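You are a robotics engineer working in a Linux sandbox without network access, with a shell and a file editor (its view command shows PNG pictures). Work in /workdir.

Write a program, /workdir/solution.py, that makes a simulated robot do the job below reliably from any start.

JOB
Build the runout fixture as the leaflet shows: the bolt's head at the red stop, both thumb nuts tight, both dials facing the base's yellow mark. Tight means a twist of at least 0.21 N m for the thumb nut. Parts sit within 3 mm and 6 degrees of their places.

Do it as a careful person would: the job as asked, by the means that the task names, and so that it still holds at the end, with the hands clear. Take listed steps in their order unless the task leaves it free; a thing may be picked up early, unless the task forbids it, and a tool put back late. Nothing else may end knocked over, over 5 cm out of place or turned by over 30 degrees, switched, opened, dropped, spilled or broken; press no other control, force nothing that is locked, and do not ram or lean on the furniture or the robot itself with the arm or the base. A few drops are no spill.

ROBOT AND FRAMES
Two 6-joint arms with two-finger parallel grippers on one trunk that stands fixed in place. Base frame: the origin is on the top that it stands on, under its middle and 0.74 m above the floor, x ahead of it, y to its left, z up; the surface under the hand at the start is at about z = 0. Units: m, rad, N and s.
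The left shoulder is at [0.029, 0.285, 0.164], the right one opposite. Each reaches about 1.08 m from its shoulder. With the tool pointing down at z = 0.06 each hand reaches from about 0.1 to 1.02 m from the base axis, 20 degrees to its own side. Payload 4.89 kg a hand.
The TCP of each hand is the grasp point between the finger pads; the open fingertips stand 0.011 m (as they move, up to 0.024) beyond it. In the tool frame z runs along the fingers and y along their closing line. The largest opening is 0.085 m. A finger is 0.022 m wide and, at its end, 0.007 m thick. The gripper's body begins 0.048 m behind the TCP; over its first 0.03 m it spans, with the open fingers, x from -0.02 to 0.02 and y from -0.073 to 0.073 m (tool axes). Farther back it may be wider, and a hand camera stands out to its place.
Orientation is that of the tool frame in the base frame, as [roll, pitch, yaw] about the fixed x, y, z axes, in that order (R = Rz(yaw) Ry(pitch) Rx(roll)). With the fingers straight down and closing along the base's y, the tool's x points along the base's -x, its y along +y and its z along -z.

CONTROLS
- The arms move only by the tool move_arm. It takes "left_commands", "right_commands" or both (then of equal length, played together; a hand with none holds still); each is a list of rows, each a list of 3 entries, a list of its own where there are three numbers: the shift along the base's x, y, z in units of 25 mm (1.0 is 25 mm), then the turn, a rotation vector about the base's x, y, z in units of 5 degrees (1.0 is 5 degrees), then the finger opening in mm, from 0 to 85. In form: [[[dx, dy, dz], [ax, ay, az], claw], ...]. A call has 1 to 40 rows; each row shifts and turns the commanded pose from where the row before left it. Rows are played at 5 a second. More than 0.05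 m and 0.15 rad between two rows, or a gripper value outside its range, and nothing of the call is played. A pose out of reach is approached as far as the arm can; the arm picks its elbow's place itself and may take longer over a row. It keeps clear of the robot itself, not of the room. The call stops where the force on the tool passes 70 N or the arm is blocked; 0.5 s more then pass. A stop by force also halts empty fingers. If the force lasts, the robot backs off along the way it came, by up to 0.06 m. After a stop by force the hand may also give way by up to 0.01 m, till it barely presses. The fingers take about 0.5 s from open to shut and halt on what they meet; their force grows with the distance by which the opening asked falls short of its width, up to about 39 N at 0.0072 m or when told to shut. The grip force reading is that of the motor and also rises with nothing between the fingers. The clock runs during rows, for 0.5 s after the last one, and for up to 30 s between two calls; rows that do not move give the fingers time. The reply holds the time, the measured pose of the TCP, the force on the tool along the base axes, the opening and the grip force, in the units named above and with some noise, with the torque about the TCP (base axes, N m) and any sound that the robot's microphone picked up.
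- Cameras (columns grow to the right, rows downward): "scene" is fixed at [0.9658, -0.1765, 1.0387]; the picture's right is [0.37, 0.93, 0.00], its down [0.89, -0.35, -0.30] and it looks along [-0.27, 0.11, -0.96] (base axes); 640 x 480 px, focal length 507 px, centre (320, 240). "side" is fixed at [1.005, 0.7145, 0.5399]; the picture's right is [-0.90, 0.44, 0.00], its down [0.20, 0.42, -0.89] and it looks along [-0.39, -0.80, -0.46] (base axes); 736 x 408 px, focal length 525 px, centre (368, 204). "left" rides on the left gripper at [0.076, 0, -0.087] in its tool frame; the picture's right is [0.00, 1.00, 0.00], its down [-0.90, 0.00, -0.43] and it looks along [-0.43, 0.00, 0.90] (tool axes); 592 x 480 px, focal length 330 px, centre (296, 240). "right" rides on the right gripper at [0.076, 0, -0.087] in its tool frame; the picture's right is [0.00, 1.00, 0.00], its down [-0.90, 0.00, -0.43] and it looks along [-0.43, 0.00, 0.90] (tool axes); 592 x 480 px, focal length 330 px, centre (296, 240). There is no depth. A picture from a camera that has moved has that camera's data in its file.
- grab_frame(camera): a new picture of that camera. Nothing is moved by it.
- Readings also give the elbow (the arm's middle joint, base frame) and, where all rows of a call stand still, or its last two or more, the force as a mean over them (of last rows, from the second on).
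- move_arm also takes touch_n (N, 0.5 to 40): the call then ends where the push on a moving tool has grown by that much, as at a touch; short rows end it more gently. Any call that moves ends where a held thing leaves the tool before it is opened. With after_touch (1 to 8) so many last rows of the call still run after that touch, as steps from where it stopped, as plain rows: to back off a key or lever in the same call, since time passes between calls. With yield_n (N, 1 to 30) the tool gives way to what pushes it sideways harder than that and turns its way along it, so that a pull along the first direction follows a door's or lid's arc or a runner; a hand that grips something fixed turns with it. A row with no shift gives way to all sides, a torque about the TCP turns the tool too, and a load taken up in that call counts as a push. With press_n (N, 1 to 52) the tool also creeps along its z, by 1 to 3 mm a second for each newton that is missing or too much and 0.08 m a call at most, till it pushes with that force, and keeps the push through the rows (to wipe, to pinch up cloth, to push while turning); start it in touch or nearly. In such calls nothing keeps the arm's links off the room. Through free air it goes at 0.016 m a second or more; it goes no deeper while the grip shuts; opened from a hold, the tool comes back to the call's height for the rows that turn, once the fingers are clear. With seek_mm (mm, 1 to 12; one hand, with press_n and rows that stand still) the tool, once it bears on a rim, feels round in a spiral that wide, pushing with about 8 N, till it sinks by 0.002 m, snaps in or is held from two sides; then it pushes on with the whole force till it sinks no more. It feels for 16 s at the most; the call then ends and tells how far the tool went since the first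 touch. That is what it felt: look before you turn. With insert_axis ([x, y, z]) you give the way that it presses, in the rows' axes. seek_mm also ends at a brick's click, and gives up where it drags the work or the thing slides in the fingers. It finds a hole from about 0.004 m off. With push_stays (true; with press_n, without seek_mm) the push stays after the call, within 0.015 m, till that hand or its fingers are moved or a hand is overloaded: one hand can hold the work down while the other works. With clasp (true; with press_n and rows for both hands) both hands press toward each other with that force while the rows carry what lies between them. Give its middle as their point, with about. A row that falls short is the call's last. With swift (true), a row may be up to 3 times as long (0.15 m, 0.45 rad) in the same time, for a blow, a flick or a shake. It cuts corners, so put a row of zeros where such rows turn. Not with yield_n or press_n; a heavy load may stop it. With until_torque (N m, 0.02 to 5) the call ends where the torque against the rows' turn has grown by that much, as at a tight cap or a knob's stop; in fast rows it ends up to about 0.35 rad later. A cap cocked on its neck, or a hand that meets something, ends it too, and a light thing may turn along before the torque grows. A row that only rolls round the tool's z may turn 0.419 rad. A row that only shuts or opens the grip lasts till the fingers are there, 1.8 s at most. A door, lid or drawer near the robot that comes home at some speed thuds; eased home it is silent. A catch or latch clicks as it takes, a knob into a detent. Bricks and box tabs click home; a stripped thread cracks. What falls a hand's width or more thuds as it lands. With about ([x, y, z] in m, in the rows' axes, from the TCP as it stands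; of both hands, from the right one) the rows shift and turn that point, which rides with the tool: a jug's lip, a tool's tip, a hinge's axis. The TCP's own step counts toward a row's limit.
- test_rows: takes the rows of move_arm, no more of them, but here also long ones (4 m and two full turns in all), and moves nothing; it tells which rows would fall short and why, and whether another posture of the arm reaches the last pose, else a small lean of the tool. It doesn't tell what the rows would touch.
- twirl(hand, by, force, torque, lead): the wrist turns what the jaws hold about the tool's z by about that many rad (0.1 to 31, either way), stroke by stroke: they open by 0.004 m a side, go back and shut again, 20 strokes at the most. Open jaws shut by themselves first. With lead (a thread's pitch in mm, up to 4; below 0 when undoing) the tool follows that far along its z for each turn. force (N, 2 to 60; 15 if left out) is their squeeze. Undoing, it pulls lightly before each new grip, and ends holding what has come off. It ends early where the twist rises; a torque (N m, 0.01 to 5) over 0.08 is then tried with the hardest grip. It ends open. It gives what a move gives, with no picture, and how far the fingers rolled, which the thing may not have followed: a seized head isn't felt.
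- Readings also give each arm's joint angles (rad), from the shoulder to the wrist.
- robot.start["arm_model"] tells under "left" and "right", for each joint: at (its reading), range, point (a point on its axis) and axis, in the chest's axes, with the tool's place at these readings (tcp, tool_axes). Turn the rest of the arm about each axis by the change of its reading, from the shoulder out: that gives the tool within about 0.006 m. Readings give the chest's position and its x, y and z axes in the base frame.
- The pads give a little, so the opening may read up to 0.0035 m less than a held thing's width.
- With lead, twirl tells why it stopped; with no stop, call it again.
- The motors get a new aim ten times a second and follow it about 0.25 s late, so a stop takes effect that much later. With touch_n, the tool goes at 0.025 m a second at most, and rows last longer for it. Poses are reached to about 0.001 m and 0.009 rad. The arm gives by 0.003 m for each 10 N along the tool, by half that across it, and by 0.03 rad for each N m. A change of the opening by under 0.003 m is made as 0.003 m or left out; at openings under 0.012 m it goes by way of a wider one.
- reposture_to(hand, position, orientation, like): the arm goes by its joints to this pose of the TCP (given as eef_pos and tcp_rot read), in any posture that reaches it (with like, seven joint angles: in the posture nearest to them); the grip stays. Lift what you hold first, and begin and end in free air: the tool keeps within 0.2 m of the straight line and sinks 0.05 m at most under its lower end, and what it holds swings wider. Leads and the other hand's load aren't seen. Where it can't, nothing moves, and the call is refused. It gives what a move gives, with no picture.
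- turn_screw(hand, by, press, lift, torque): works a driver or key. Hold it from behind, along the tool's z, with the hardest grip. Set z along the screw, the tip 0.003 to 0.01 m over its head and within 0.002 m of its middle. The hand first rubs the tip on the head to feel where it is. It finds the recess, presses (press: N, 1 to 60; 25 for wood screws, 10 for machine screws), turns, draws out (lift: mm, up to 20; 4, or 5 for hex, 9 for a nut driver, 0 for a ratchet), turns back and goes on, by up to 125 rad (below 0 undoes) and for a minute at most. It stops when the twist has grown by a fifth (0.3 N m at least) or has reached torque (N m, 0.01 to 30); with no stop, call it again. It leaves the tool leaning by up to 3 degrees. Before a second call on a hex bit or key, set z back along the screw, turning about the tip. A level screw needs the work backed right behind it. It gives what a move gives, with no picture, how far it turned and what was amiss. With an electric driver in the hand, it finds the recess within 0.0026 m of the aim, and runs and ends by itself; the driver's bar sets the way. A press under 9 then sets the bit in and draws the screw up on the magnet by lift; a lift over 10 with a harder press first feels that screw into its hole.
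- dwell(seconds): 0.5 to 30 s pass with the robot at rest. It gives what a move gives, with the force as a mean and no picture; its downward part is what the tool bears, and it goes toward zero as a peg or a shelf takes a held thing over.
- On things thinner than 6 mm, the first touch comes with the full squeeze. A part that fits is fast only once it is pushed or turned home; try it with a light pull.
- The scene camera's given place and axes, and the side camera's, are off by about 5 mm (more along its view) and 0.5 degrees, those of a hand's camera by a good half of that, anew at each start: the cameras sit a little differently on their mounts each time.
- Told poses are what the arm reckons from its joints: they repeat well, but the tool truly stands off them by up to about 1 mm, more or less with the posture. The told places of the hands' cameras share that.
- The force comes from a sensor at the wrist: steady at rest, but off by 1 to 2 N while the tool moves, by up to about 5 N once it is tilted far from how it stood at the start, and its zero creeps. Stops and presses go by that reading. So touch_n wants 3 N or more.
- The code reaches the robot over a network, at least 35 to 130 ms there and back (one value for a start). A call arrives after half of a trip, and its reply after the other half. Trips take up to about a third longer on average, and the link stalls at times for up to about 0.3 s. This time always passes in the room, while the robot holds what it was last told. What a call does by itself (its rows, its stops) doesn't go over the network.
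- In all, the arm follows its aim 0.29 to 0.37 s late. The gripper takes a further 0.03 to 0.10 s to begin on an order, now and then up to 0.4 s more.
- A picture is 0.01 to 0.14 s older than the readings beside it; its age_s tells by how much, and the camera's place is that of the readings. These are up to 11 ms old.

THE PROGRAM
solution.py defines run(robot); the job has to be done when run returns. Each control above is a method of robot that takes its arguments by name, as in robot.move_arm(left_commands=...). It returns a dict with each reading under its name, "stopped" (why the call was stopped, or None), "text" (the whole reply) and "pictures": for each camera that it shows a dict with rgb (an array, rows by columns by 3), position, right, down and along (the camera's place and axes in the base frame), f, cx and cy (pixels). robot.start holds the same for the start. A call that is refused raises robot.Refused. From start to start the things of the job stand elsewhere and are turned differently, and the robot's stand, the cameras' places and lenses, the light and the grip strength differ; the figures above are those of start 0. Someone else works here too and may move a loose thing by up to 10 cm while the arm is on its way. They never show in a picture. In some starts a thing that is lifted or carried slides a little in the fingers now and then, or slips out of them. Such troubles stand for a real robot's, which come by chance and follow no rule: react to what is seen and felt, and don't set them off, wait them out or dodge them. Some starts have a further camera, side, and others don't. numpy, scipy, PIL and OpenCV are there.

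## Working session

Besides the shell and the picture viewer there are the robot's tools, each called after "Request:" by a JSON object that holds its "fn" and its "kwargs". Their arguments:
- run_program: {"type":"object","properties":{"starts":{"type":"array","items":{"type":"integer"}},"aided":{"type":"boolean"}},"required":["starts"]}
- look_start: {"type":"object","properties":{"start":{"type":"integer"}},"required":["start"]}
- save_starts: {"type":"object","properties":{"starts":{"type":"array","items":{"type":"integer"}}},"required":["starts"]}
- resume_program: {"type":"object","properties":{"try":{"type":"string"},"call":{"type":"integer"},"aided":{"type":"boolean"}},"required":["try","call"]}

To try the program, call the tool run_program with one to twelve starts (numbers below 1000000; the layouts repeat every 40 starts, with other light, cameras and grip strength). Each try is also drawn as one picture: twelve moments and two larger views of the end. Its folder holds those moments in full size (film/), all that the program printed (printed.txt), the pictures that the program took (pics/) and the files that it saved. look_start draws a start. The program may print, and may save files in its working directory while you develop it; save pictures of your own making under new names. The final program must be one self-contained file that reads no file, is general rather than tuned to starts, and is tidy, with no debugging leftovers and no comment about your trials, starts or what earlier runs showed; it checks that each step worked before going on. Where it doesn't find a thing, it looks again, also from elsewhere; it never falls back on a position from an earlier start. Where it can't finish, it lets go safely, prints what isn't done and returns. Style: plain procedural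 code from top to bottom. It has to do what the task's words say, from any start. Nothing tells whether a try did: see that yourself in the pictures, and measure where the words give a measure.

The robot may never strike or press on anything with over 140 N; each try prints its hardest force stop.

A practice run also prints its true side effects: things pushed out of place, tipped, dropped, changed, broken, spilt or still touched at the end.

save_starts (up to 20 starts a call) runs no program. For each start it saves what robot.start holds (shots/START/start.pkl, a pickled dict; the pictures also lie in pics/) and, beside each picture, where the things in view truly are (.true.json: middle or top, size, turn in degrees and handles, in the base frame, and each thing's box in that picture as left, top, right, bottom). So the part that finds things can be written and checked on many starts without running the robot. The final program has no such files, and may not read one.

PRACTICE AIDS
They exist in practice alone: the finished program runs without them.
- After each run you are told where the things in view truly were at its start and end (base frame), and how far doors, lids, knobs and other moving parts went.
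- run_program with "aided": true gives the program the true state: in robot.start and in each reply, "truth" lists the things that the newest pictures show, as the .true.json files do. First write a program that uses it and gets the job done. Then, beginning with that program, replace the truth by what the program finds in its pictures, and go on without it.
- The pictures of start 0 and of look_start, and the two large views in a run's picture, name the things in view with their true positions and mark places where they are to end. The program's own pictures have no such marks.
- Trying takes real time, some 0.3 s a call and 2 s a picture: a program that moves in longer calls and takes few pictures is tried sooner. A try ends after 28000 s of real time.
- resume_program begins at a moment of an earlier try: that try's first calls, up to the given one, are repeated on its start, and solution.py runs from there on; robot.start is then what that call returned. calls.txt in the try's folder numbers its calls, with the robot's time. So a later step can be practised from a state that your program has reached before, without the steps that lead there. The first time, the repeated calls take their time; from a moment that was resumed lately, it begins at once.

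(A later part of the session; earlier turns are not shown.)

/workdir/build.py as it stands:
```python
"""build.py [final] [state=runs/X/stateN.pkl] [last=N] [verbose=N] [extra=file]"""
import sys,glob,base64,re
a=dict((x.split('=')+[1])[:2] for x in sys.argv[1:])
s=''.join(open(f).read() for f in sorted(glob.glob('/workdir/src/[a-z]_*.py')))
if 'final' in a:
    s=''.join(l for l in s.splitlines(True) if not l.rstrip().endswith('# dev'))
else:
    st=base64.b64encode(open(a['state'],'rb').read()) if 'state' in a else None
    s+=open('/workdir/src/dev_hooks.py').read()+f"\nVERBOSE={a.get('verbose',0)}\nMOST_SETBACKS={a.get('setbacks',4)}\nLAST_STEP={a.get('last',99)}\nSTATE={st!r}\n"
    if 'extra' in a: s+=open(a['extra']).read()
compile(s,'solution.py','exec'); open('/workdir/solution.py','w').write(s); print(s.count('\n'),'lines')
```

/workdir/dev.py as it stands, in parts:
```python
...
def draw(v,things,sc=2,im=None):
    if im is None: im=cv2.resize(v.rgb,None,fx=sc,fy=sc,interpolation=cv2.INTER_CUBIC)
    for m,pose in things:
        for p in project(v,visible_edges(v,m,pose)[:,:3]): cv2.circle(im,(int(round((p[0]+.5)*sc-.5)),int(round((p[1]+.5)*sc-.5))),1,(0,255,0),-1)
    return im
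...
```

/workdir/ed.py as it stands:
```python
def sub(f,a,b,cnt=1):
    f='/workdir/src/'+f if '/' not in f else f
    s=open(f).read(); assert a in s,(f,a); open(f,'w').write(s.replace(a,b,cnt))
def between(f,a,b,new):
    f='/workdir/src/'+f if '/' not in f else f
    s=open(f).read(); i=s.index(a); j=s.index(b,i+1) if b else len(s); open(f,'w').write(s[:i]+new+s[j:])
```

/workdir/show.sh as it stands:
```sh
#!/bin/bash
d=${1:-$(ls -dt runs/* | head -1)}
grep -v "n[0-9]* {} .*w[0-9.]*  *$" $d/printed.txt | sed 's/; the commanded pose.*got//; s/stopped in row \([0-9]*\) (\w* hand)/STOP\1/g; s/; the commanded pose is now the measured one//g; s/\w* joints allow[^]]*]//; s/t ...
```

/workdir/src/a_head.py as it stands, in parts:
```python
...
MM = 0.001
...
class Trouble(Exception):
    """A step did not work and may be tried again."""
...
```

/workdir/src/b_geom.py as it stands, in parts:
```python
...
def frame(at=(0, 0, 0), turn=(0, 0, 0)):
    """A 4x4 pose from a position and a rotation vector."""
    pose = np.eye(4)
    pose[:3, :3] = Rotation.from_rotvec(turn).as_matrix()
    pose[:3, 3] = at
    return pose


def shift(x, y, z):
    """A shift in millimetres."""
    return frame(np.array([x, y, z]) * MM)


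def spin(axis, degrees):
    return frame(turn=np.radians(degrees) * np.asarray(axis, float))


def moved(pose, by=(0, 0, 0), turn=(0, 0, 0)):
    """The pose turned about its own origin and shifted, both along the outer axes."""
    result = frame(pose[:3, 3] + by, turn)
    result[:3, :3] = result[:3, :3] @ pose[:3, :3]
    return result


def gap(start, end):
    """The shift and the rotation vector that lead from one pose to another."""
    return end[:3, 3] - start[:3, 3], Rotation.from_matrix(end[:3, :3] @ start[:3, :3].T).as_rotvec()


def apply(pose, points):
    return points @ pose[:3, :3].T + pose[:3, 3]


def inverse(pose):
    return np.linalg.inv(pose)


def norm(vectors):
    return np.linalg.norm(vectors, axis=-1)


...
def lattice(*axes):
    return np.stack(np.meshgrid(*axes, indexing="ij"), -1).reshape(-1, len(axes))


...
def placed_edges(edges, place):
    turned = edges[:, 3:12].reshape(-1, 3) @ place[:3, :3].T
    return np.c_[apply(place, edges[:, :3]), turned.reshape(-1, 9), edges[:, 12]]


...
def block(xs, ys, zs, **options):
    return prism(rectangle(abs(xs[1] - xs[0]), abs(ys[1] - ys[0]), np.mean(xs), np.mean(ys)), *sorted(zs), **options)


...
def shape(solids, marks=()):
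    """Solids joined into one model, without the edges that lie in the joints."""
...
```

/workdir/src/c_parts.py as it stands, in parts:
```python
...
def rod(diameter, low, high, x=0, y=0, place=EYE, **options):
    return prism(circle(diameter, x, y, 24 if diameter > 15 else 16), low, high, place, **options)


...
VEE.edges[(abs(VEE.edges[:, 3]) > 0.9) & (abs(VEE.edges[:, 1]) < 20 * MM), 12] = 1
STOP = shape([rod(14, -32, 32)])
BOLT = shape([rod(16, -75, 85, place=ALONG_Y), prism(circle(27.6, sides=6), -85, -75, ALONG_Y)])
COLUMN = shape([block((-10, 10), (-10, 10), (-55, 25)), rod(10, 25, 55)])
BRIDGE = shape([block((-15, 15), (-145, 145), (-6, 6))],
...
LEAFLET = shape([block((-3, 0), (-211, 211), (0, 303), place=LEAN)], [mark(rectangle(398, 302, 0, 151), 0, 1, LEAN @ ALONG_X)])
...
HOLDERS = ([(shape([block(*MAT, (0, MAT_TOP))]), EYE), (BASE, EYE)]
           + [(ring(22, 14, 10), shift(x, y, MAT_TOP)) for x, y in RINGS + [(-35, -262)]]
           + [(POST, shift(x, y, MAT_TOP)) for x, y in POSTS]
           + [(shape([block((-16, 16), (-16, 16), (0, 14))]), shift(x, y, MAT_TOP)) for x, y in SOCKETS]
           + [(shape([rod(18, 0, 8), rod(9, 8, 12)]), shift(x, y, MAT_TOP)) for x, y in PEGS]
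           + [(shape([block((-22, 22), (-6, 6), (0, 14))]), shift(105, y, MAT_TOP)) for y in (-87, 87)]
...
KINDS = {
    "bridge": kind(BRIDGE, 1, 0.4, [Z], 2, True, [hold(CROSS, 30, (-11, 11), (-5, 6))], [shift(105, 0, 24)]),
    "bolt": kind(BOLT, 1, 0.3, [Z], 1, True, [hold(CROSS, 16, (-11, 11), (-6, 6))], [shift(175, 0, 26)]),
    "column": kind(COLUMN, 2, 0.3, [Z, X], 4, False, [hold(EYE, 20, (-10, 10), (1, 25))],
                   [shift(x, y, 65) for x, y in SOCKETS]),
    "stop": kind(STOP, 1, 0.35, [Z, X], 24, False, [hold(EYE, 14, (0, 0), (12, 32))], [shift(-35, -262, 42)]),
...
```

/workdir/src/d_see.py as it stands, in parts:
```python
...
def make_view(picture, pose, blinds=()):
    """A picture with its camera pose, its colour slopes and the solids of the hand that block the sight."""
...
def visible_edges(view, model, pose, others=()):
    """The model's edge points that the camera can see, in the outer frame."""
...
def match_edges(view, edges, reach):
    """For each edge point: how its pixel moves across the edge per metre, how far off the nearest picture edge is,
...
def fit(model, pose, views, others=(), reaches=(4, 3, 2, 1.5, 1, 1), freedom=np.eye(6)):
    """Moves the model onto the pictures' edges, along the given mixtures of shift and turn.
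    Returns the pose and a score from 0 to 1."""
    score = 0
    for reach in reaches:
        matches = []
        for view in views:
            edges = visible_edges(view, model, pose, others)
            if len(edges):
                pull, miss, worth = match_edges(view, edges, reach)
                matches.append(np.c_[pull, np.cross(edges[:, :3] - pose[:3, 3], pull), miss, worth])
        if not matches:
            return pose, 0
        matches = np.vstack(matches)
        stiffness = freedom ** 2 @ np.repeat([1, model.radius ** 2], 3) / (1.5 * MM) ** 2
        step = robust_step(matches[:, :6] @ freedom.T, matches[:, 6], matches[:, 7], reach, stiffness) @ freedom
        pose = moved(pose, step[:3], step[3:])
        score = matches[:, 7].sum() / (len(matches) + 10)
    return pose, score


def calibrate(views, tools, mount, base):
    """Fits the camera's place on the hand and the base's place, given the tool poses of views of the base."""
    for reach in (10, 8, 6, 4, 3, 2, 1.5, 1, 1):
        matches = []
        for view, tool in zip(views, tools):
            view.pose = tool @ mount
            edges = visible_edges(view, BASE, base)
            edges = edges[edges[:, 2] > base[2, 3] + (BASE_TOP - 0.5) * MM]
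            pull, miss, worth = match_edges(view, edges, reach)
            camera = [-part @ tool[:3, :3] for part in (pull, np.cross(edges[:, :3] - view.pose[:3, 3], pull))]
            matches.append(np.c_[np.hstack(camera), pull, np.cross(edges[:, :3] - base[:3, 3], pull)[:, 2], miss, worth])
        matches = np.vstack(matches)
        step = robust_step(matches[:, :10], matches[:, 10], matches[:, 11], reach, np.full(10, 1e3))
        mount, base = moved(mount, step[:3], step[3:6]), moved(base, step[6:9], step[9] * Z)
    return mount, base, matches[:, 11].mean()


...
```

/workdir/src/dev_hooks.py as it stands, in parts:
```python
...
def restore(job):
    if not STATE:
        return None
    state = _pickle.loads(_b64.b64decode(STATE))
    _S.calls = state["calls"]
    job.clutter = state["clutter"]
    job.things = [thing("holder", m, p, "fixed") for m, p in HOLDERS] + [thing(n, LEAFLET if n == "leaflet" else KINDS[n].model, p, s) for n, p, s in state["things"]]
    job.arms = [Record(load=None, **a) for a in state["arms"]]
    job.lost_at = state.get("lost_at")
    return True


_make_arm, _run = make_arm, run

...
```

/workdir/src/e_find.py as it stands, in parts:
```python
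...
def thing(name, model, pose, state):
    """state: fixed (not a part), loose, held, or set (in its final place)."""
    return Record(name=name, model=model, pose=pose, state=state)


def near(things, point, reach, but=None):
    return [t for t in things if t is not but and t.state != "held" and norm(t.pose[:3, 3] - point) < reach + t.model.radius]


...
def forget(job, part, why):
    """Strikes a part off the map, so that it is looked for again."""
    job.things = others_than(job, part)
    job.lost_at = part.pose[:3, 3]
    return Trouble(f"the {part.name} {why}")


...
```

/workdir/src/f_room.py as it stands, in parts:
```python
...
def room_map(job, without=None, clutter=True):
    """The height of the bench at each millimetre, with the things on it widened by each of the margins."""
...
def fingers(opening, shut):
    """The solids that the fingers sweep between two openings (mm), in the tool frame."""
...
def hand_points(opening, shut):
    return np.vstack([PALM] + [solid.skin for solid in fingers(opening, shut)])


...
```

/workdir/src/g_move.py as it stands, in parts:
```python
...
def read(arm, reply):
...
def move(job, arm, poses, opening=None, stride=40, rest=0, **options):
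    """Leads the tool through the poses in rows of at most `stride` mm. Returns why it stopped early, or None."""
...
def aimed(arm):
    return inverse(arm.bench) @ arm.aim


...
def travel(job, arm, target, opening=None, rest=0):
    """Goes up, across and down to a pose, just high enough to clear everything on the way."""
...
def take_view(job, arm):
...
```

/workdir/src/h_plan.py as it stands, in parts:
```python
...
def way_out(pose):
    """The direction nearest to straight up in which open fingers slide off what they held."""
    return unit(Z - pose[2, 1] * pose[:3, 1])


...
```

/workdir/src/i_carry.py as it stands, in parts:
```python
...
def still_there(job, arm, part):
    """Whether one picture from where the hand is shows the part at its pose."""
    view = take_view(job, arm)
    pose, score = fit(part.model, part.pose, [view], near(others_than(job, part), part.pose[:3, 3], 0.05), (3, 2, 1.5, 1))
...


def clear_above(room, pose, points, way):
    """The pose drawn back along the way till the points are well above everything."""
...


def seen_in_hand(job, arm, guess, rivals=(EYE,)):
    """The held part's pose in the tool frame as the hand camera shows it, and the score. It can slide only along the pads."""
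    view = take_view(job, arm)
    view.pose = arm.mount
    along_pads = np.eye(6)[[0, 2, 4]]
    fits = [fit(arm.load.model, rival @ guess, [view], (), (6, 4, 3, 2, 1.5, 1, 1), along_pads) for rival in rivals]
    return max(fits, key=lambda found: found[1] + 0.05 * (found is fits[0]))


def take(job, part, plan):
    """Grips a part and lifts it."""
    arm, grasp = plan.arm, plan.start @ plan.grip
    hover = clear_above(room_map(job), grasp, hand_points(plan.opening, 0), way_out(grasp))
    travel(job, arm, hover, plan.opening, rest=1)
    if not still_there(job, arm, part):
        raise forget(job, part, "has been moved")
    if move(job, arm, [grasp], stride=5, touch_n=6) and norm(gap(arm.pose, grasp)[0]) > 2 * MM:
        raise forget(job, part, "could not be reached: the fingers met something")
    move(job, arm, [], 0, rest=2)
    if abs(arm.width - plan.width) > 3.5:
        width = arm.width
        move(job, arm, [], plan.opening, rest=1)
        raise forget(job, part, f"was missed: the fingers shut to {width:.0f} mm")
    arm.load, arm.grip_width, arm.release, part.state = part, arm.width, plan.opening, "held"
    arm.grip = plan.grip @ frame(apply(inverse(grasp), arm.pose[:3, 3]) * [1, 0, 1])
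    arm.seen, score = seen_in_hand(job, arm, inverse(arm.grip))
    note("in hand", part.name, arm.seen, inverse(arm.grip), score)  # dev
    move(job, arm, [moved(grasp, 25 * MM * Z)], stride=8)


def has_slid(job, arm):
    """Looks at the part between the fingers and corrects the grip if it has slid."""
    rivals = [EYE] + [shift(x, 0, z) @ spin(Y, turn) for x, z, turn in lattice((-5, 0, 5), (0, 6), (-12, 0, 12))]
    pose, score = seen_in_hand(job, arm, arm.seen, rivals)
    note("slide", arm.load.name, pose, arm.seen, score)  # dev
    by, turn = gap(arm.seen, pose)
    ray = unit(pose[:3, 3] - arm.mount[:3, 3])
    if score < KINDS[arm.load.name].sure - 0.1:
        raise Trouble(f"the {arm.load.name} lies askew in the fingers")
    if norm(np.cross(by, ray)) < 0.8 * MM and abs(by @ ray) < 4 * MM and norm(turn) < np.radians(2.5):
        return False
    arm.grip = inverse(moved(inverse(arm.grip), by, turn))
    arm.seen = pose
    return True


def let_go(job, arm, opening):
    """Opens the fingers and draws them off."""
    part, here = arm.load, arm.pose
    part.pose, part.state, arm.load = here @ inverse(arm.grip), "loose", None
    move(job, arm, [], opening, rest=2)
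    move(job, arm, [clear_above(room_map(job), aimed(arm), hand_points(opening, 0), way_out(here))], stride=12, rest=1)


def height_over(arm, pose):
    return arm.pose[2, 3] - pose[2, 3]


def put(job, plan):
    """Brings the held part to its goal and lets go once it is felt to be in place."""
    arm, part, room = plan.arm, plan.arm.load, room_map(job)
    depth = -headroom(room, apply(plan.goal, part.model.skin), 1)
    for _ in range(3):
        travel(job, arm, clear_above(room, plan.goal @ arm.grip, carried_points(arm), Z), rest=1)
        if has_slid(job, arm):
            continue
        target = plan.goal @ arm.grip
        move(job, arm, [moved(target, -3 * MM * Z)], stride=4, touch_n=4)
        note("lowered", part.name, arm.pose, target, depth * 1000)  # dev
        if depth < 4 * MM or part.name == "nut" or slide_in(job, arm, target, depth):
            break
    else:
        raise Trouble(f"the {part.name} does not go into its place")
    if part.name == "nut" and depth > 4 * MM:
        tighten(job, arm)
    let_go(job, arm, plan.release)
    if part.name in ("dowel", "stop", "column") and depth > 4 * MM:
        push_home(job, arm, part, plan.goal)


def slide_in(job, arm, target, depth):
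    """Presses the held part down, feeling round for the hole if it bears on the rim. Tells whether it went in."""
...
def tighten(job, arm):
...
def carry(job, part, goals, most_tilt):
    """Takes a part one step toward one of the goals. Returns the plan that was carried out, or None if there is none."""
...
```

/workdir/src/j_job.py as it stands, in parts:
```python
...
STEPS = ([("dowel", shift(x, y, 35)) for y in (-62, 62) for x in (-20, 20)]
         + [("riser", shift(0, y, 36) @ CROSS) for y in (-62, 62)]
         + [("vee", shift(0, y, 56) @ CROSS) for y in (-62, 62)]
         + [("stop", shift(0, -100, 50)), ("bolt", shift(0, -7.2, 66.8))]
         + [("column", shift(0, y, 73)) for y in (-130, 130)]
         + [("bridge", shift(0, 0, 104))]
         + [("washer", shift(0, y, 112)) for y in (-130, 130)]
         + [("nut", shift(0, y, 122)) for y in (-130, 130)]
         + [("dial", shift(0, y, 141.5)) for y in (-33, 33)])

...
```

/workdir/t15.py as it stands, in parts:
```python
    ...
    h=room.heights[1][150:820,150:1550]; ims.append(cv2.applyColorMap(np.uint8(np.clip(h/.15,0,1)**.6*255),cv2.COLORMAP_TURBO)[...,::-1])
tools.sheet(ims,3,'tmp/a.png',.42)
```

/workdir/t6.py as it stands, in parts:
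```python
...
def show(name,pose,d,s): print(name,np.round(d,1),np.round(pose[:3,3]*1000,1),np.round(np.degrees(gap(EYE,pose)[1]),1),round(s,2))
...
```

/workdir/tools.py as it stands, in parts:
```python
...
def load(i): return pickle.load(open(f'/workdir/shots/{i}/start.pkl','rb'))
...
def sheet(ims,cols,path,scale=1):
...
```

```bash
cd /workdir; ./show.sh | grep -v "touch_n\|press_n.: [12356][0-9], .yield"
```

```text
 #271 t361 located column at[169.5 196.9 65. ] d[0.4 0.2 0. ] r[-0. 0. -5.1] s0.39
 #271 t361 located dial at[185.5 139.7 19.5] d[-0.3 0.5 -0. ] r[ 0. 0. -0.7] s0.47
plan dial left True 3.3 38.0 58.0 54 70 70
 #273 t365 glance dial at[185.6 139.5 19.1] d[ 0. -0.1 -0.4] r[-0.9 -0. 0.5] s0.47
 #276 t369 in hand dial at[ 5. -0. 16.1] d[0. 0. 0.3] r[0. 0.3 0. ] s0.42
 #279 t377 slide dial at[ 5. -0. 16.2] d[0. 0. 0.1] r[-0. 0.1 -0. ] s0.51
 #280 t380 lowered dial at[ -0.1 308.8 102.7] d[ 0.6 0.6 16.2] r[-0.1 0.1 0. ] s36.00
 #281 t382 pressed dial at[ 0. 308. 85.7] d[ 0.7 -0.2 -0.8] r[0.2 0.7 0. ] s0.00
CHECKPOINT call 283 done 7 t387 cpu7
 #289 t399 located washer at[100.5 264.6 20. ] d[-0.1 -0.2 0. ] r[-0. 0. -0.9] s0.58
 #289 t399 located dial at[ 68.4 289.8 19.5] d[ 0.7 0.1 -0. ] r[ 0. 0. -1.] s0.44
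plan dial left False 4.0 0.0 0.0 54 70 70
 #291 t431 glance dial at[ 68.3 289.9 18.2] d[-0.1 0. -1.3] r[-1.1 1.5 -0.6] s0.43
 #294 t435 in hand dial at[-5.4 0. 15.2] d[0.6 0. 0.4] r[-0. 1.5 0. ] s0.38
 #297 t442 slide dial at[-5.3 0. 15.2] d[0.1 0. 0. ] r[ 0. -0. 0.] s0.38
 #298 t444 lowered dial at[ 40.2 -288.3 34.7] d[ 0.7 -0.1 0.4] r[-0.1 0. -0.2] s-0.00
CHECKPOINT call 300 done 7 t447 cpu44
 #307 t459 located dial at[ 44.5 -288.1 19.5] d[-1.6 0.2 -0.4] r[0.1 0. 0.6] s0.43
plan dial right True 2.6 45.0 45.0 54 70 70
 #309 t463 glance dial at[ 44.3 -287.6 19.3] d[-0.3 0.6 -0.2] r[ 0.3 -0.8 0.3] s0.05
Trying again: the dial has been moved.
CHECKPOINT call 322 done 7 t482 cpu55
 #328 t496 located dial at[ 86. -228.5 19.5] d[ 0.4 -0. -0. ] r[-0. -0. 0.7] s0.42
plan dial right True 3.2 38.0 58.0 54 70 70
 #330 t500 glance dial at[ 85.4 -229.1 16.8] d[-0.6 -0.6 -2.7] r[ 0.7 1.3 -0.9] s0.42
 #333 t504 in hand dial at[-8.1 0. 18.9] d[-1.6 0. 4.2] r[-0. 1.6 0. ] s0.39
 #336 t511 slide dial at[-6.9 0. 18.2] d[ 1.3 0. -0.8] r[-0. -0.9 -0. ] s0.48
 #337 t515 lowered dial at[-16.9 209.6 85.6] d[0.3 0.3 0.8] r[-0.1 -0.2 -0.2] s36.00
CHECKPOINT call 339 done 7 t518 cpu58
 #345 t526 located vee at[ 150.1 -297.1 22.9] d[-0.2 -0.2 -1.1] r[ 0.4 1.2 -0.1] s0.54
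plan vee right True 0.2 1.0 0.0 30 46 46
 #347 t528 glance vee at[ 150.1 -296.4 22.2] d[-0.1 0.6 -0.7] r[ 0.5 -1. 0. ] s0.55
 #350 t532 in hand vee at[ 0. 0. 14.6] d[-0.5 0. 0.2] r[-0. -0.1 0. ] s0.49
 #353 t538 slide vee at[-0.1 0. 14.6] d[-0.1 0. 0. ] r[-0. 0. -0.] s0.50
 #354 t540 lowered vee at[-0.4 61.8 69.5] d[ 0.1 -0.2 -0.9] r[-0.3 0.3 0. ] s10.81
 #357 t544 glance vee at[-1.2 61.9 53.7] d[-1.2 0.2 -1.4] r[ 1. 1. -0.1] s0.60
CHECKPOINT call 357 done 8 t544 cpu60
 #363 t551 located stop at[ -34.7 -262. 40.6] d[-0. -0.7 -1.4] r[ 0.4 0. -2.3] s0.59
plan stop right True 0.3 0.0 0.0 14 30 30
 #365 t553 glance stop at[ -37.2 -261.7 39.2] d[-2.5 0.3 -1.4] r[0.4 2.7 0.2] s0.59
 #368 t556 in hand stop at[-0.7 0. 36.3] d[-0.3 0. -0. ] r[ 0. -0.4 0. ] s0.47
 #371 t562 slide stop at[-0.3 0. 34. ] d[ 0.3 0. -2.4] r[ 0. -2.1 0. ] s0.43
 #373 t564 slide stop at[-0.2 0. 33.7] d[ 0.1 0. -0.2] r[ 0. -0.1 0. ] s0.42
 #374 t566 lowered stop at[ -0.1 -99.2 84.8] d[ 0.2 -0.3 0.8] r[ 0.1 0.1 -0.2] s12.00
 #379 t574 pushed stop at[ 1.2 -98.9 106.2] d[ 1.2 1.1 -0.1] r[ 0.3 -0.2 0. ] s24.00
 #381 t576 glance stop at[ -0. -99.3 50. ] d[-0. 0.7 0.1] r[ 2.8 0.4 -0.5] s0.54
CHECKPOINT call 381 done 9 t576 cpu62
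 #387 t583 located bridge at[105.2 -0.2 24. ] d[-0. 0. 0.] r[-0. -0. 0.1] s0.67
 #387 t583 located bolt at[175.3 -1.1 26. ] d[ 0. -0.9 0. ] r[-0. 0. 0.1] s0.47
plan bolt right True 0.1 0.0 0.0 16 32 32
 #389 t585 glance bolt at[175.5 -0.1 23.3] d[ 0.2 1. -2.7] r[ 0.2 2.8 -0. ] s0.46
 #392 t588 in hand bolt at[-1. 0. 20.3] d[-0.8 0. 1.9] r[ 0. -1.3 0. ] s0.43
 #395 t593 slide bolt at[-1. 0. 21.4] d[0.1 0. 1.1] r[0. 0.8 0. ] s0.54
 #396 t596 lowered bolt at[ 0.3 -7.1 85.7] d[0.3 0.3 0.5] r[-0.1 -0. 0. ] s27.20
 #399 t599 glance bolt at[ 0.2 -6.1 66.3] d[-0.1 0.8 -1. ] r[ 0. 3.7 -0.1] s0.52
CHECKPOINT call 399 done 10 t599 cpu64
 #406 t612 located column at[170.1 197.1 65. ] d[0.7 0.2 0. ] r[-0. 0. 8.4] s0.44
 #406 t612 located column at[ 99.4 196.7 65. ] d[ 0.3 -0. 0. ] r[-0. -0. -1.7] s0.47
plan column left True 0.4 0.0 0.0 20 36 36
 #408 t614 glance column at[102.2 196.5 62.5] d[ 2.8 -0.2 -2.5] r[-0.1 -2.1 -0.1] s0.54
 #411 t618 in hand column at[-1.7 0. 25.2] d[-0.9 0. 0.4] r[0. 0.5 0. ] s0.52
 #414 t626 slide column at[-3.9 0. 27.9] d[-2.2 0. 2.7] r[0. 1.3 0. ] s0.47
 #415 t628 lowered column at[ -0.3 -131.7 97.9] d[-0.3 -0.9 0.1] r[ 0.1 -0.1 -0.3] s12.00
 #420 t636 pushed column at[ -0.1 -129.4 151.6] d[-0.1 0.6 -0.7] r[-0.3 -0.4 0. ] s24.00
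 #422 t638 glance column at[ 0.7 -128.2 69.6] d[ 0.7 1.8 -2.7] r[-0.8 -0.6 -0.3] s0.57
CHECKPOINT call 422 done 11 t638 cpu65
 #428 t647 located column at[170.1 196.9 65. ] d[-0. -0.3 0. ] r[ 0. -0. -5.7] s0.45
plan column left True 0.2 0.0 0.0 20 36 36
 #430 t649 glance column at[169.8 198.3 61. ] d[-0.3 1.4 -4. ] r[-1.8 -0.3 -0.9] s0.58
 #433 t654 in hand column at[-1.7 0. 27. ] d[-1.4 0. 1.8] r[0. 1.8 0. ] s0.55
 #436 t658 slide column at[-2.2 0. 26.7] d[-0.5 0. -0.3] r[ 0. -0.8 0. ] s0.55
 #437 t661 lowered column at[ 0.1 129.4 97.9] d[ 0.1 -0.2 -0.4] r[-0.1 0.1 0.2] s12.00
 #442 t669 pushed column at[ 0.3 130.1 151.7] d[ 0.3 0.1 -0.6] r[ 0. -0.5 0. ] s24.00
 #444 t671 glance column at[ 0.3 132.7 68.4] d[ 0.3 2.7 -4. ] r[-0.5 -0.1 -0.8] s0.56
CHECKPOINT call 444 done 12 t671 cpu67
 #450 t677 located bridge at[105.2 -0.2 24. ] d[-0. -0.1 0. ] r[0. 0. 0.] s0.69
plan bridge left True 0.1 0.0 0.0 30 46 46
 #452 t680 glance bridge at[105.1 -0. 22.4] d[-0.1 0.2 -1.6] r[ 0.1 0. -0. ] s0.69
 #455 t683 in hand bridge at[-0.2 0. 21.3] d[-0.4 0. 2.3] r[ 0. -0.7 0. ] s0.52
 #458 t688 slide bridge at[ 0.2 0. 20.8] d[ 0.4 0. -0.5] r[-0. 0.1 -0. ] s0.53
 #459 t691 lowered bridge at[ 0.1 0.5 125.1] d[0.1 0.3 2.1] r[ 0. 0.2 -0.2] s30.00
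 #460 t693 pressed bridge at[ 0.1 0.5 125. ] d[0.1 0.3 2. ] r[ 0. 0.1 -0.2] s0.00
 #463 t696 glance bridge at[ 0.3 -0.4 105.2] d[ 0.2 -0.8 -0.8] r[-0.1 0.1 -0.2] s0.68
CHECKPOINT call 463 done 13 t696 cpu68
 #469 t707 located washer at[100.8 264.8 20. ] d[0.3 0.1 0. ] r[ -0. -0. -19.1] s0.56
plan washer left True 1.7 0.0 0.0 26 42 42
 #471 t711 glance washer at[100.6 262.3 23. ] d[-0.2 -2.5 3. ] r[ 0.4 -0. 3.4] s0.53
Trying again: the washer was missed: the fingers shut to 0 mm.
CHECKPOINT call 487 done 13 t730 cpu75
 #493 t738 located washer at[ 78.4 265.2 12. ] d[-0. -0.1 0. ] r[-0. 0. -0.6] s0.56
plan washer left True 1.8 0.0 0.0 26 42 42
 #495 t740 glance washer at[ 76.5 265.1 15.1] d[-1.9 -0.1 3.1] r[ 0.5 -1.4 2.4] s0.58
Trying again: the washer was missed: the fingers shut to 0 mm.
CHECKPOINT call 511 done 13 t764 cpu79
 #517 t771 located washer at[ 78.4 265.5 11.8] d[ 0. 0.3 -0.2] r[ 8.7 3.5 -151.7] s0.58
plan washer left False 5.8 1.0 7.0 26 40 42
 #519 t804 glance washer at[ 80.2 266.1 14.8] d[1.7 0.6 2.9] r[-0.9 8.7 1.8] s0.48
Trying again: the washer was missed: the fingers shut to 0 mm.
CHECKPOINT call 535 done 13 t829 cpu110
 #541 t837 located washer at[ 78.5 265.4 11.8] d[ 0. 0.1 -0.2] r[ 9.6 2.7 -164.3] s0.57
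plan washer left False 5.7 1.0 7.0 26 42 42
 #543 t870 glance washer at[ 80.3 265.8 15. ] d[1.7 0.4 3.2] r[-1.2 10.1 0.9] s0.49
Trying again: the washer was missed: the fingers shut to 0 mm.
Traceback (most recent call last):
 File "solution.py", line 1377, in build
 advance(job, name, goal)
 ~~~~~~~^^^^^^^^^^^^^^^^^
 File "solution.py", line 1329, in advance
 plan = carry(job, part, [goal @ turn for turn in KINDS[name].turns], 0)
 File "solution.py", line 1250, in carry
 take(job, part, plan)
 ~~~~^^^^^^^^^^^^^^^^^
 File "solution.py", line 1147, in take
 raise forget(job, part, f"was missed: the fingers shut to {width:.0f} mm")
<run_path>.Trouble: the washer was missed: the fingers shut to 0 mm

During handling of the above exception, another exception occurred:

Traceback (most recent call last):
 File "solution.py", line 1477, in run
 _run(_Counted(robot))
 ~~~~^^^^^^^^^^^^^^^^^
 File "solution.py", line 1397, in run
 build(job)
 ~~~~~^^^^^
 File "solution.py", line 1388, in build
 raise Stuck(f"too much went wrong; last, {trouble}")
<run_path>.Stuck: too much went wrong; last, the washer was missed: the fingers shut to 0 mm

END call 546 t875 cpu139
```

```bash
cd /workdir
sed -i "s#\[a-h\]_#[a-j]_#" dev.py
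cat >> dev.py <<'E'
from PIL import Image
import os
def runviews(run,calls=None):
    out=[]
    for d in pickle.load(open(f'/workdir/runs/{run}/views.pkl','rb')):
        if calls is not None and d['call'] not in calls: continue
        fs=sorted(glob.glob(f'/workdir/runs/{run}/pics/*_{d["arm"]}.png'),key=lambda f:int(os.path.basename(f).split('_')[0]))
        out.append(d)
    return out
E
ls runs/015_start49/pics | head -20; ls runs/015_start49/pics | wc -l; python - <<'E'
import pickle
V=pickle.load(open('/workdir/runs/015_start49/views.pkl','rb')); print(len(V),[(v['call'],v['arm'][0]) for v in V[:12]])
E
sed -n 262,272p runs/015_start49/calls.txt; cat runs/015_start49/pics/$(ls runs/015_start49/pics | grep json | sed -n 8p)
```

```text
304_right.json
304_right.png
308_left.json
308_left.png
310_left.json
310_left.png
312_left.json
312_left.png
314_left.json
314_left.png
317_left.json
317_left.png
321_left.json
321_left.png
327_left.json
327_left.png
329_left.json
329_left.png
332_left.json
332_left.png
212
105 [(267, 'l'), (269, 'l'), (271, 'l'), (273, 'l'), (276, 'l'), (279, 'l'), (285, 'l'), (287, 'l'), (289, 'l'), (291, 'l'), (294, 'l'), (297, 'l')]
262 343.2 s grab_frame
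263 344.8 s move_arm
264 344.9 s grab_frame
265 351.8 s move_arm
266 355.6 s move_arm
267 355.7 s grab_frame
268 358.4 s move_arm
269 358.5 s grab_frame
270 360.6 s move_arm
271 360.7 s grab_frame
272 365.0 s move_arm
{"position": [0.4643, 0.4515, 0.1965], "right": [-0.1735, 0.9849, -0.0004], "down": [0.8879, 0.1565, 0.4328], "along": [0.4263, 0.0746, -0.9015], "f": 329.8, "cx": 296.0, "cy": 240.0, "age_s": 0.043}
```

```bash
cd /workdir; python - <<'E'
s=open('dev.py').read(); s=s[:s.index('def runviews')]
s+='''def runviews(run,calls=None):
    D=pickle.load(open(f'/workdir/runs/{run}/views.pkl','rb')); out={}
    fs=sorted([f for f in glob.glob(f'/workdir/runs/{run}/pics/*.png') if f.endswith(('left.png','right.png'))],key=lambda f:int(os.path.basename(f).split('_')[0]))[-len(D):]
    for d,f in zip(D,fs):
        assert d['arm'] in f
        if calls is not None and not (calls(d) if callable(calls) else d['call'] in calls): continue
        corners=[apply(inverse(d['mount']),s.corners) for s in fingers(round(d['width'])+2,round(d['width']))]
        v=make_view(dict(rgb=np.array(Image.open(f))[...,:3].copy(),f=d['f'],cx=d['centre'][0]+.5,cy=d['centre'][1]+.5),inverse(d['bench'])@d['told']@d['mount'],[c[:,:2]/np.maximum(c[:,2:],.01) for c in corners])
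        v.open[-50:]=0; v.d=Record(**d); v.call=d['call']; out[d['call']]=v
    return out
def things_of(v): return [thing('holder',m,p,'fixed') for m,p in HOLDERS]+[thing(n,LEAFLET if n=='leaflet' else KINDS[n].model,p,s) for n,p,s in v.d.things]
def note(*a): pass
np.set_printoptions(suppress=True,linewidth=200,precision=1)
'''
open('dev.py','w').write(s)
E
cat > t17.py <<'E'
exec(open('dev.py').read())
V=runviews(sys.argv[1],lambda d:d['load'])
ims=[]
for c,v in V.items():
    v.pose=v.d.mount; m=KINDS[v.d.load].model; p=inverse(v.d.grip)
    im=draw(v,[(m,p)],2)[460:900,372:812].copy(); cv2.putText(im,f'{c} {v.d.load}',(5,20),0,.7,(255,255,0),2); ims.append(im)
tools.sheet(ims[int(sys.argv[2]):][:12],4,'tmp/a.png',0.8)
E
python t17.py 015_start49 4
```

```text
(no output)
```

View /workdir/tmp/a.png

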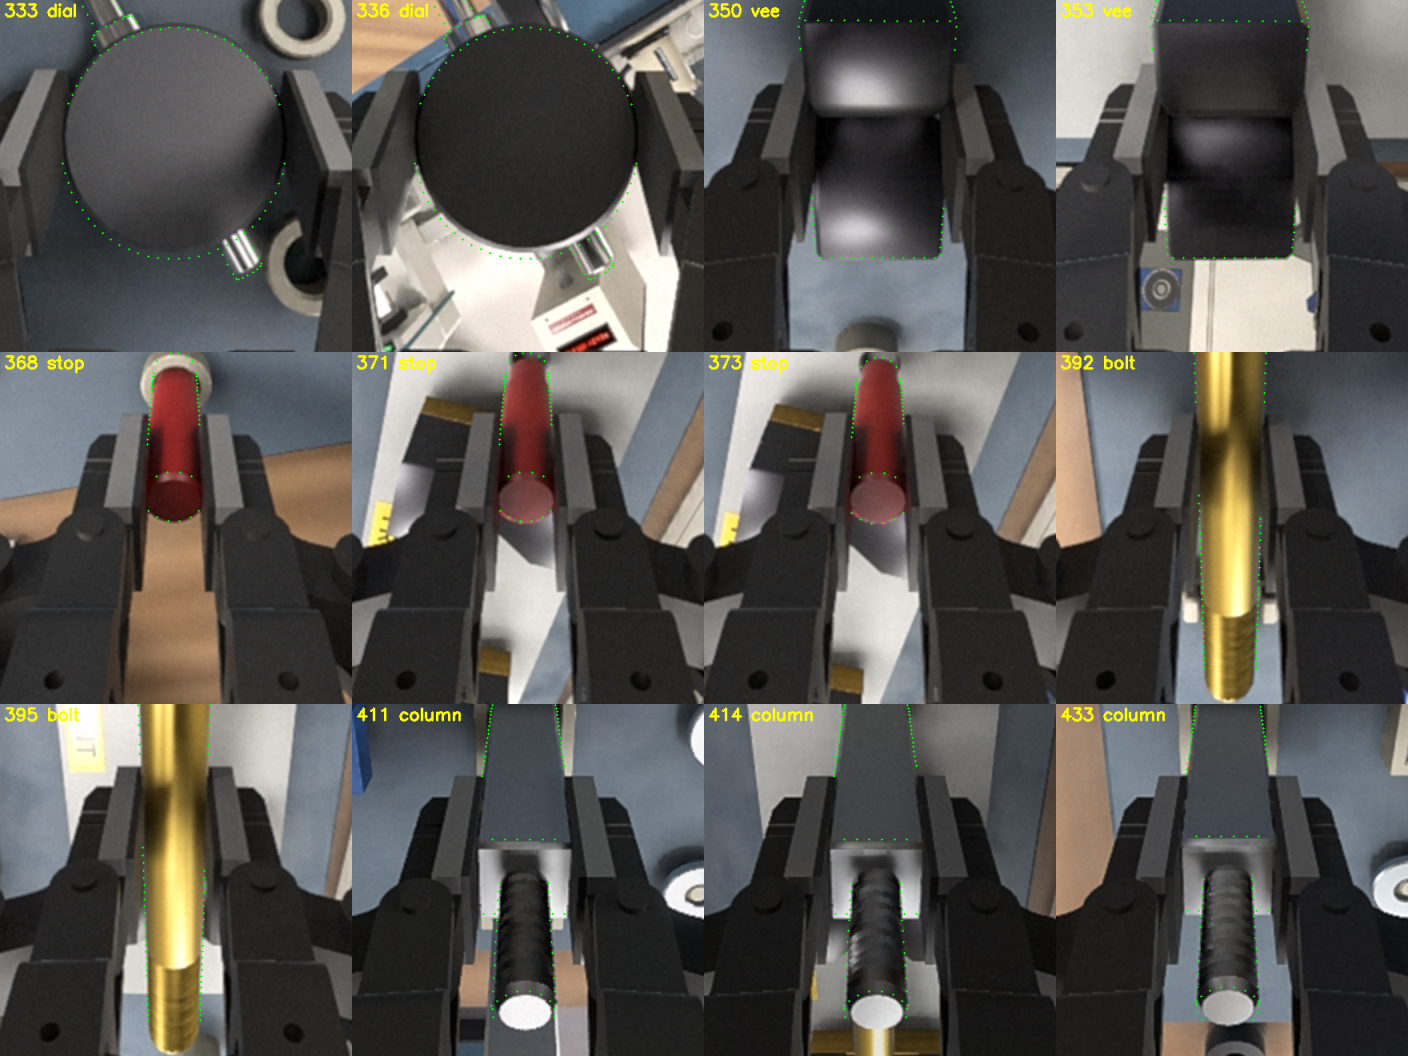

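```bash
cd /workdir; python - <<'E'
from ed import *
sub('c_parts.py','COLUMN = shape([block((-10, 10), (-10, 10), (-55, 25)), rod(10, 25, 55)])','COLUMN = shape([block((-10, 10), (-10, 10), (-55, 27)), rod(10, 27, 53.5), rod(8.4, 53.5, 55)])')
sub('c_parts.py','(-10, 10), (1, 25))]','(-10, 10), (3, 27))]')
sub('c_parts.py','STOP = shape([rod(14, -32, 32)])','STOP = shape([rod(14, -20, 31.2), rod(12.4, -32, 32)])')
sub('d_see.py','def calibrate(','''def snapshot(view, model, pose):
    """A model made of the edges that this picture shows clearly, just where it shows them."""
    edges = visible_edges(view, model, pose)
    if len(edges):
        pull, miss, worth = match_edges(view, edges, 2)
        edges[:, :3] += pull * (miss / (pull ** 2).sum(1))[:, None]
        edges[:, 6:] = np.r_[-view.pose[:3, 2], -view.pose[:3, 2], 0]
        edges = edges[worth > 0.25]
    return Record(edges=placed_edges(edges, inverse(pose)), solids=[], radius=model.radius)


def calibrate(''')
E
cat > t18.py <<'E'
exec(open('dev.py').read())
AP=np.eye(6)[[0,2,4]]
for run in sys.argv[1:]:
  V=runviews(run,lambda d:d['load']); last=None
  for c,v in V.items():
    v.pose=v.d.mount; m=KINDS[v.d.load].model; p=inverse(v.d.grip)
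    if last is None or c-last>12 or v.d.load!=name:
        name=v.d.load; ref=p; snap=snapshot(v,m,p); s0=fit(snap,p,[v],(),(1,),AP)[1]
    else:
        q,s=fit(snap,ref,[v],(),(4,3,2,1.5,1,1),AP); by,turn=gap(ref,q)
        e=visible_edges(v,snap,ref); _,miss,w=match_edges(v,e,2)
        print(c,name,len(e),by[[0,2]]*1000,np.degrees(turn[1]).round(1),round(s0,2),round(s,2),'still',round(fit(snap,ref,[v],(),(1,),AP)[1],2),'agree',(w*(abs(miss)<.7)).sum().round(1),w.sum().round(1))
    last=c
E
python t18.py 014_start49 015_start49
```

```text
92 dowel 34 [0.  0.9] 2.1 0.5 0.42 still 0.38 agree 14.0 19.7
121 dowel 39 [-0.3  0.3] -0.1 0.61 0.59 still 0.58 agree 28.1 29.7
149 dowel 36 [-0.1  0.4] 0.8 0.58 0.47 still 0.47 agree 22.0 22.5
177 dowel 37 [ 0.8 -1.4] -0.4 0.57 0.56 still 0.55 agree 25.1 28.1
206 riser 106 [-0.2  0.1] -0.3 0.69 0.59 still 0.58 agree 63.5 74.9
230 riser 105 [-0.1  0. ] -0.4 0.7 0.6 still 0.6 agree 64.0 76.1
254 vee 69 [-0.1  0.1] 0.0 0.65 0.53 still 0.53 agree 39.9 46.2
279 dial 144 [-0.2  0.3] 0.1 0.6 0.53 still 0.51 agree 67.0 91.1
297 dial 142 [-0.1  0.1] -0.2 0.69 0.57 still 0.56 agree 80.5 92.1
336 dial 89 [0.7 0.5] -0.8 0.6 0.44 still 0.33 agree 22.0 46.9
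353 vee 69 [-0.2  0.3] 0.1 0.62 0.57 still 0.55 agree 41.3 47.9
371 stop 59 [ 0.4 -2.4] -2.3 0.6 0.4 still 0.35 agree 18.5 30.6
373 stop 59 [ 0.4 -2.5] -2.4 0.6 0.4 still 0.35 agree 19.4 30.8
395 bolt 125 [-0.1  1.2] -0.1 0.65 0.58 still 0.56 agree 64.5 86.9
414 column 102 [-0.2  0.2] 0.0 0.72 0.55 still 0.54 agree 54.5 68.7
436 column 102 [-0.3 -0.5] -0.9 0.73 0.6 still 0.55 agree 56.0 70.9
458 bridge 137 [ 0.3 -0.3] 0.2 0.73 0.63 still 0.63 agree 82.2 100.3
```

```bash
cd /workdir; python - <<'E'
from ed import *
between('i_carry.py','def seen_in_hand','def let_go','''def take(job, part, plan):
    """Grips a part, notes how it looks between the fingers, and lifts it."""
    arm, grasp = plan.arm, plan.start @ plan.grip
    hover = clear_above(room_map(job), grasp, hand_points(plan.opening, 0), way_out(grasp))
    travel(job, arm, hover, plan.opening, rest=1)
    if not still_there(job, arm, part):
        raise forget(job, part, "has been moved")
    if part.name == "washer":
        move(job, arm, [moved(grasp, -4 * MM * Z)], stride=3, touch_n=4)
    else:
        move(job, arm, [grasp], stride=5, touch_n=6)
    if height_over(arm, grasp) > 2.5 * MM:
        raise forget(job, part, "could not be reached: the fingers met something")
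    move(job, arm, [], 0, rest=2)
    if abs(arm.width - plan.width) > 3.5:
        width = arm.width
        move(job, arm, [], plan.opening, rest=1)
        raise forget(job, part, f"was missed: the fingers shut to {width:.0f} mm")
    arm.load, arm.grip_width, arm.release, part.state = part, arm.width, plan.opening, "held"
    arm.grip = plan.grip @ frame(apply(inverse(grasp), arm.pose[:3, 3]) * [1, 0, 1])
    view = take_view(job, arm)
    arm.snapshot = snapshot(view, part.model, view.pose @ inverse(arm.grip @ arm.mount), near(job.things, part.pose[:3, 3], 0.03))
    move(job, arm, [moved(grasp, 25 * MM * Z)], stride=8)


def has_slid(job, arm):
    """Looks at the part between the fingers and corrects the grip if it has slid along the pads."""
    view, held = take_view(job, arm), inverse(arm.grip)
    view.pose = arm.mount
    along_pads = np.eye(6)[[0, 2, 4]]
    unmoved = fit(arm.snapshot, held, [view], (), (1,), along_pads)[1]
    guesses = [shift(x, 0, z) @ spin(Y, turn) @ held for x, z, turn in lattice((0, -5, 5), (0, 6), (0, -12, 12))]
    pose, score = max((fit(arm.snapshot, guess, [view], freedom=along_pads) for guess in guesses), key=lambda found: found[1])
    note(f"slide {unmoved:.2f}", arm.load.name, pose, held, score)  # dev
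    if score < 0.2:
        raise Trouble(f"the {arm.load.name} lies askew in the fingers")
    if score > unmoved + 0.08:
        arm.grip = inverse(pose)
    return score > unmoved + 0.08


''')
sub('d_see.py','def snapshot(view, model, pose):','def snapshot(view, model, pose, others):')
sub('d_see.py','    edges = visible_edges(view, model, pose)\n    if len(edges):\n        pull, miss, worth = match_edges(view, edges, 2)','    edges = visible_edges(view, model, pose, others)\n    if len(edges):\n        pull, miss, worth = match_edges(view, edges, 2)')
sub('i_carry.py','''def height_over(arm, pose):
    return arm.pose[2, 3] - pose[2, 3]


''','')
sub('i_carry.py','def take(','''def height_over(arm, pose):
    return arm.pose[2, 3] - pose[2, 3]


def take(''')
sub('i_carry.py','''        if depth < 4 * MM or part.name == "nut" or slide_in(job, arm, target, depth):''','''        if depth < 4 * MM or part.name in ("nut", "bolt") or slide_in(job, arm, target, depth):''')
sub('i_carry.py','''        tighten(job, arm)
''','''        tighten(job, arm)
    if part.name == "bolt" and depth > 4 * MM:
        move(job, arm, [moved(aimed(arm), -6 * MM * Y)], stride=1.5, touch_n=4)
''')
sub('j_job.py','shift(0, -7.2, 66.8)','shift(0, -6.5, 66.8)')
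sub('j_job.py','shift(0, 0, 104)','shift(0, 0, 106)')
sub('j_job.py','shift(0, y, 112)','shift(0, y, 114)')
sub('j_job.py','shift(0, y, 122)','shift(0, y, 124)')
sub('j_job.py','shift(0, y, 141.5)','shift(0, y, 143.5)')
sub('j_job.py','''        plan = carry(job, part, [goal @ turn for turn in KINDS[name].turns], 0)
        if plan and plan.final:
''','''        drop = shift(0, 0, 3.5 * (name == "washer"))
        plan = carry(job, part, [drop @ goal @ turn for turn in KINDS[name].turns], 0)
        if plan and plan.final:
            if name == "washer":
                part.pose = goal
''')
sub('dev_hooks.py','    job.lost_at = state.get("lost_at")\n','''    job.lost_at = state.get("lost_at")
    for t in job.things:
        if t.state == "set":
            t.pose = min((g for n, g in STEPS if n == t.name), key=lambda g: norm(gap(g, t.pose)[0]))
''')
E
python build.py state=runs/015_start49/state463.pkl last=17
```

```text
1510 lines
```

Request:
{"fn": "resume_program", "kwargs": {"try": "015_start49", "call": 463, "aided": true}}

```text
start 49: the program ran to its end; ended at 1122 s after 83 calls; force stops 0; side effects: none; picture: runs/016_start49/film.png
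truly, at the start (base frame, m): dowel pin middle [0.662, -0.148, 0.017], turned 17.0 degrees; dowel pin middle [0.304, -0.21, 0.017], turned 164.0 degrees; dowel pin middle [0.503, -0.065, 0.027], turned 158.0 degrees; dowel pin middle [0.42, -0.095, 0.027], turned 90.0 degrees; riser block middle [0.49, -0.313, 0.006], turned -129.0 degrees; vee block middle [0.639, -0.04, 0.024], turned -58.0 degrees; riser block middle [0.47, -0.166, 0.016], turned 31.0 degrees; vee block middle [0.575, -0.197, 0.024], turned -159.0 degrees; end stop middle [0.39, -0.162, 0.042], turned 90.0 degrees; long test bolt middle [0.6, 0.1, 0.026], turned 180.0 degrees; gauge bridge middle [0.53, 0.1, 0.024], turned 90.0 degrees; square column middle [0.595, 0.297, 0.065], turned 90.0 degrees; thick washer middle [0.595, 0.365, 0.02], turned 90.0 degrees; square column middle [0.525, 0.297, 0.065], turned 90.0 degrees; thick washer middle [0.526, 0.365, 0.02], turned 100.0 degrees; dial gauge middle [0.481, 0.379, 0.02], turned 130.0 degrees
truly, at the end (base frame, m): dowel pin middle [0.445, 0.162, 0.035], turned 23.0 degrees; dowel pin middle [0.405, 0.162, 0.035], turned 159.0 degrees; riser block middle [0.425, 0.163, 0.036], turned -90.0 degrees; vee block middle [0.425, 0.038, 0.056], turned -90.0 degrees; riser block middle [0.425, 0.038, 0.036], turned 90.0 degrees; vee block middle [0.425, 0.162, 0.056], turned -90.0 degrees; end stop middle [0.425, 0.0, 0.05], turned 29.0 degrees; long test bolt middle [0.425, 0.095, 0.067], turned 180.0 degrees; gauge bridge middle [0.425, 0.1, 0.106], turned 90.0 degrees; square column middle [0.425, 0.23, 0.073], turned 88.0 degrees; thick washer middle [0.425, 0.23, 0.114], turned 81.0 degrees; square column middle [0.425, -0.03, 0.073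], turned 178.0 degrees; thick washer middle [0.425, -0.031, 0.114], turned 101.0 degrees; dial gauge middle [0.41, 0.326, 0.065], turned 165.0 degrees; dial gauge middle [0.41, 0.416, 0.065], turned -105.0 degrees; thumb nut middle [0.425, 0.23, 0.124], turned -95.0 degrees
que: [-0.06, -0.16, 0.01]
right_gripper_width: 0.0315
right_grasp_force: 0.0
right_joint angles: [-0.524, -0.623, 0.0, 1.955, 1.333, 1.569, -0.529]
right_elbow: [-0.151, -0.29, 0.5091]
chest position: [-0.0, 0.0, 0.1639]
chest axes: [[1.0, 0.0, 0.0], [0.0, 1.0, 0.0], [0.0, 0.0, 1.0]]
fingers rolled: 16.93
strokes: 6 {'stopped': None, 'time': 1015.6, 'fingers rolled': 16.93, 'strokes': 6}
[ -1.  130.9 145. ] time: 1077.6
left_eef_pos: [0.4241, 0.2317, 0.1448]
left_tcp_rot: [-3.138, 0.002, 0.344]
left_wrist_force: [-0.4, 0.3, 0.1]
left_mean force: [-0.29, -0.27, 0.28]
left_ft_torque: [-0.04, -0.08, 0.01]
left_gripper_width: 0.0432
left_grasp_force: 0.0
left_joint angles: [0.145, -0.117, 0.0, 2.22, 2.101, 1.573, -2.651]
left_elbow: [0.0101, 0.4199, 0.5861]
right_eef_pos: [0.3292, -0.42, 0.3598]
right_tcp_rot: [3.14, 0.002, -3.136]
right_wrist_force: [-0.8, 0.1, 0.6]
right_mean force: [-0.9, 0.12, 0.69]
right_ft_torque: [-0.03, -0.14, 0.01]
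right_gripper_width: 0.0315
right_grasp_force: 0.2
right_joint angles: [-0.524, -0.623, 0.0, 1.955, 1.333, 1.569, -0.529]
right_elbow: [-0.151, -0.29, 0.5091]
chest position: [-0.0, 0.0, 0.1639]
chest axes: [[1.0, 0.0, 0.0], [0.0, 1.0, 0.0], [0.0, 0.0, 1.0]]
fingers rolled: 15.708
strokes: 6 {'stopped': None, 'time': 1077.6, 'fingers rolled': 15.708, 'strokes': 6}
[  0.3 129.1 144. ] time: 1113.5
left_eef_pos: [0.4254, 0.2299, 0.1438]
left_tcp_rot: [-3.14, -0.005, 2.289]
left_wrist_force: [-0.1, 0.5, 0.2]
left_mean force: [-0.18, 0.45, 0.21]
left_ft_torque: [-0.05, -0.02, 0.01]
left_gripper_width: 0.042
left_grasp_force: 0.1
left_joint angles: [0.15, -0.108, 0.0, 2.215, 2.101, 1.573, -0.702]
left_elbow: [0.0131, 0.42, 0.5869]
right_eef_pos: [0.3292, -0.42, 0.3597]
right_tcp_rot: [3.14, 0.002, -3.136]
right_wrist_force: [-0.9, 0.0, 0.4]
right_mean force: [-0.95, 0.13, 0.48]
right_ft_torque: [0.0, -0.14, 0.0]
right_gripper_width: 0.0315
right_grasp_force: 0.0
right_joint angles: [-0.524, -0.623, 0.0, 1.955, 1.333, 1.569, -0.529]
right_elbow: [-0.151, -0.29, 0.5091]
chest position: [-0.0, 0.0, 0.1639]
chest axes: [[1.0, 0.0, 0.0], [0.0, 1.0, 0.0], [0.0, 0.0, 1.0]]
fingers rolled: 5.114
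strokes: 4
stopped: the twist at the wrist rose to the torque asked for {'stopped': 'the twist at the wrist rose to the torque asked for', 'time': 1113.5, 'fingers rolled': 5.114, 'strokes': 4}
  #543 t1116 glance nut at[ -1.9 131.2 127. ] d[-1.7  1.6  3.4] r[-2.6  1.7 -2.2] s0.49
CHECKPOINT call 543 done 17 t1116 cpu13
END call 546 t1122 cpu13
```

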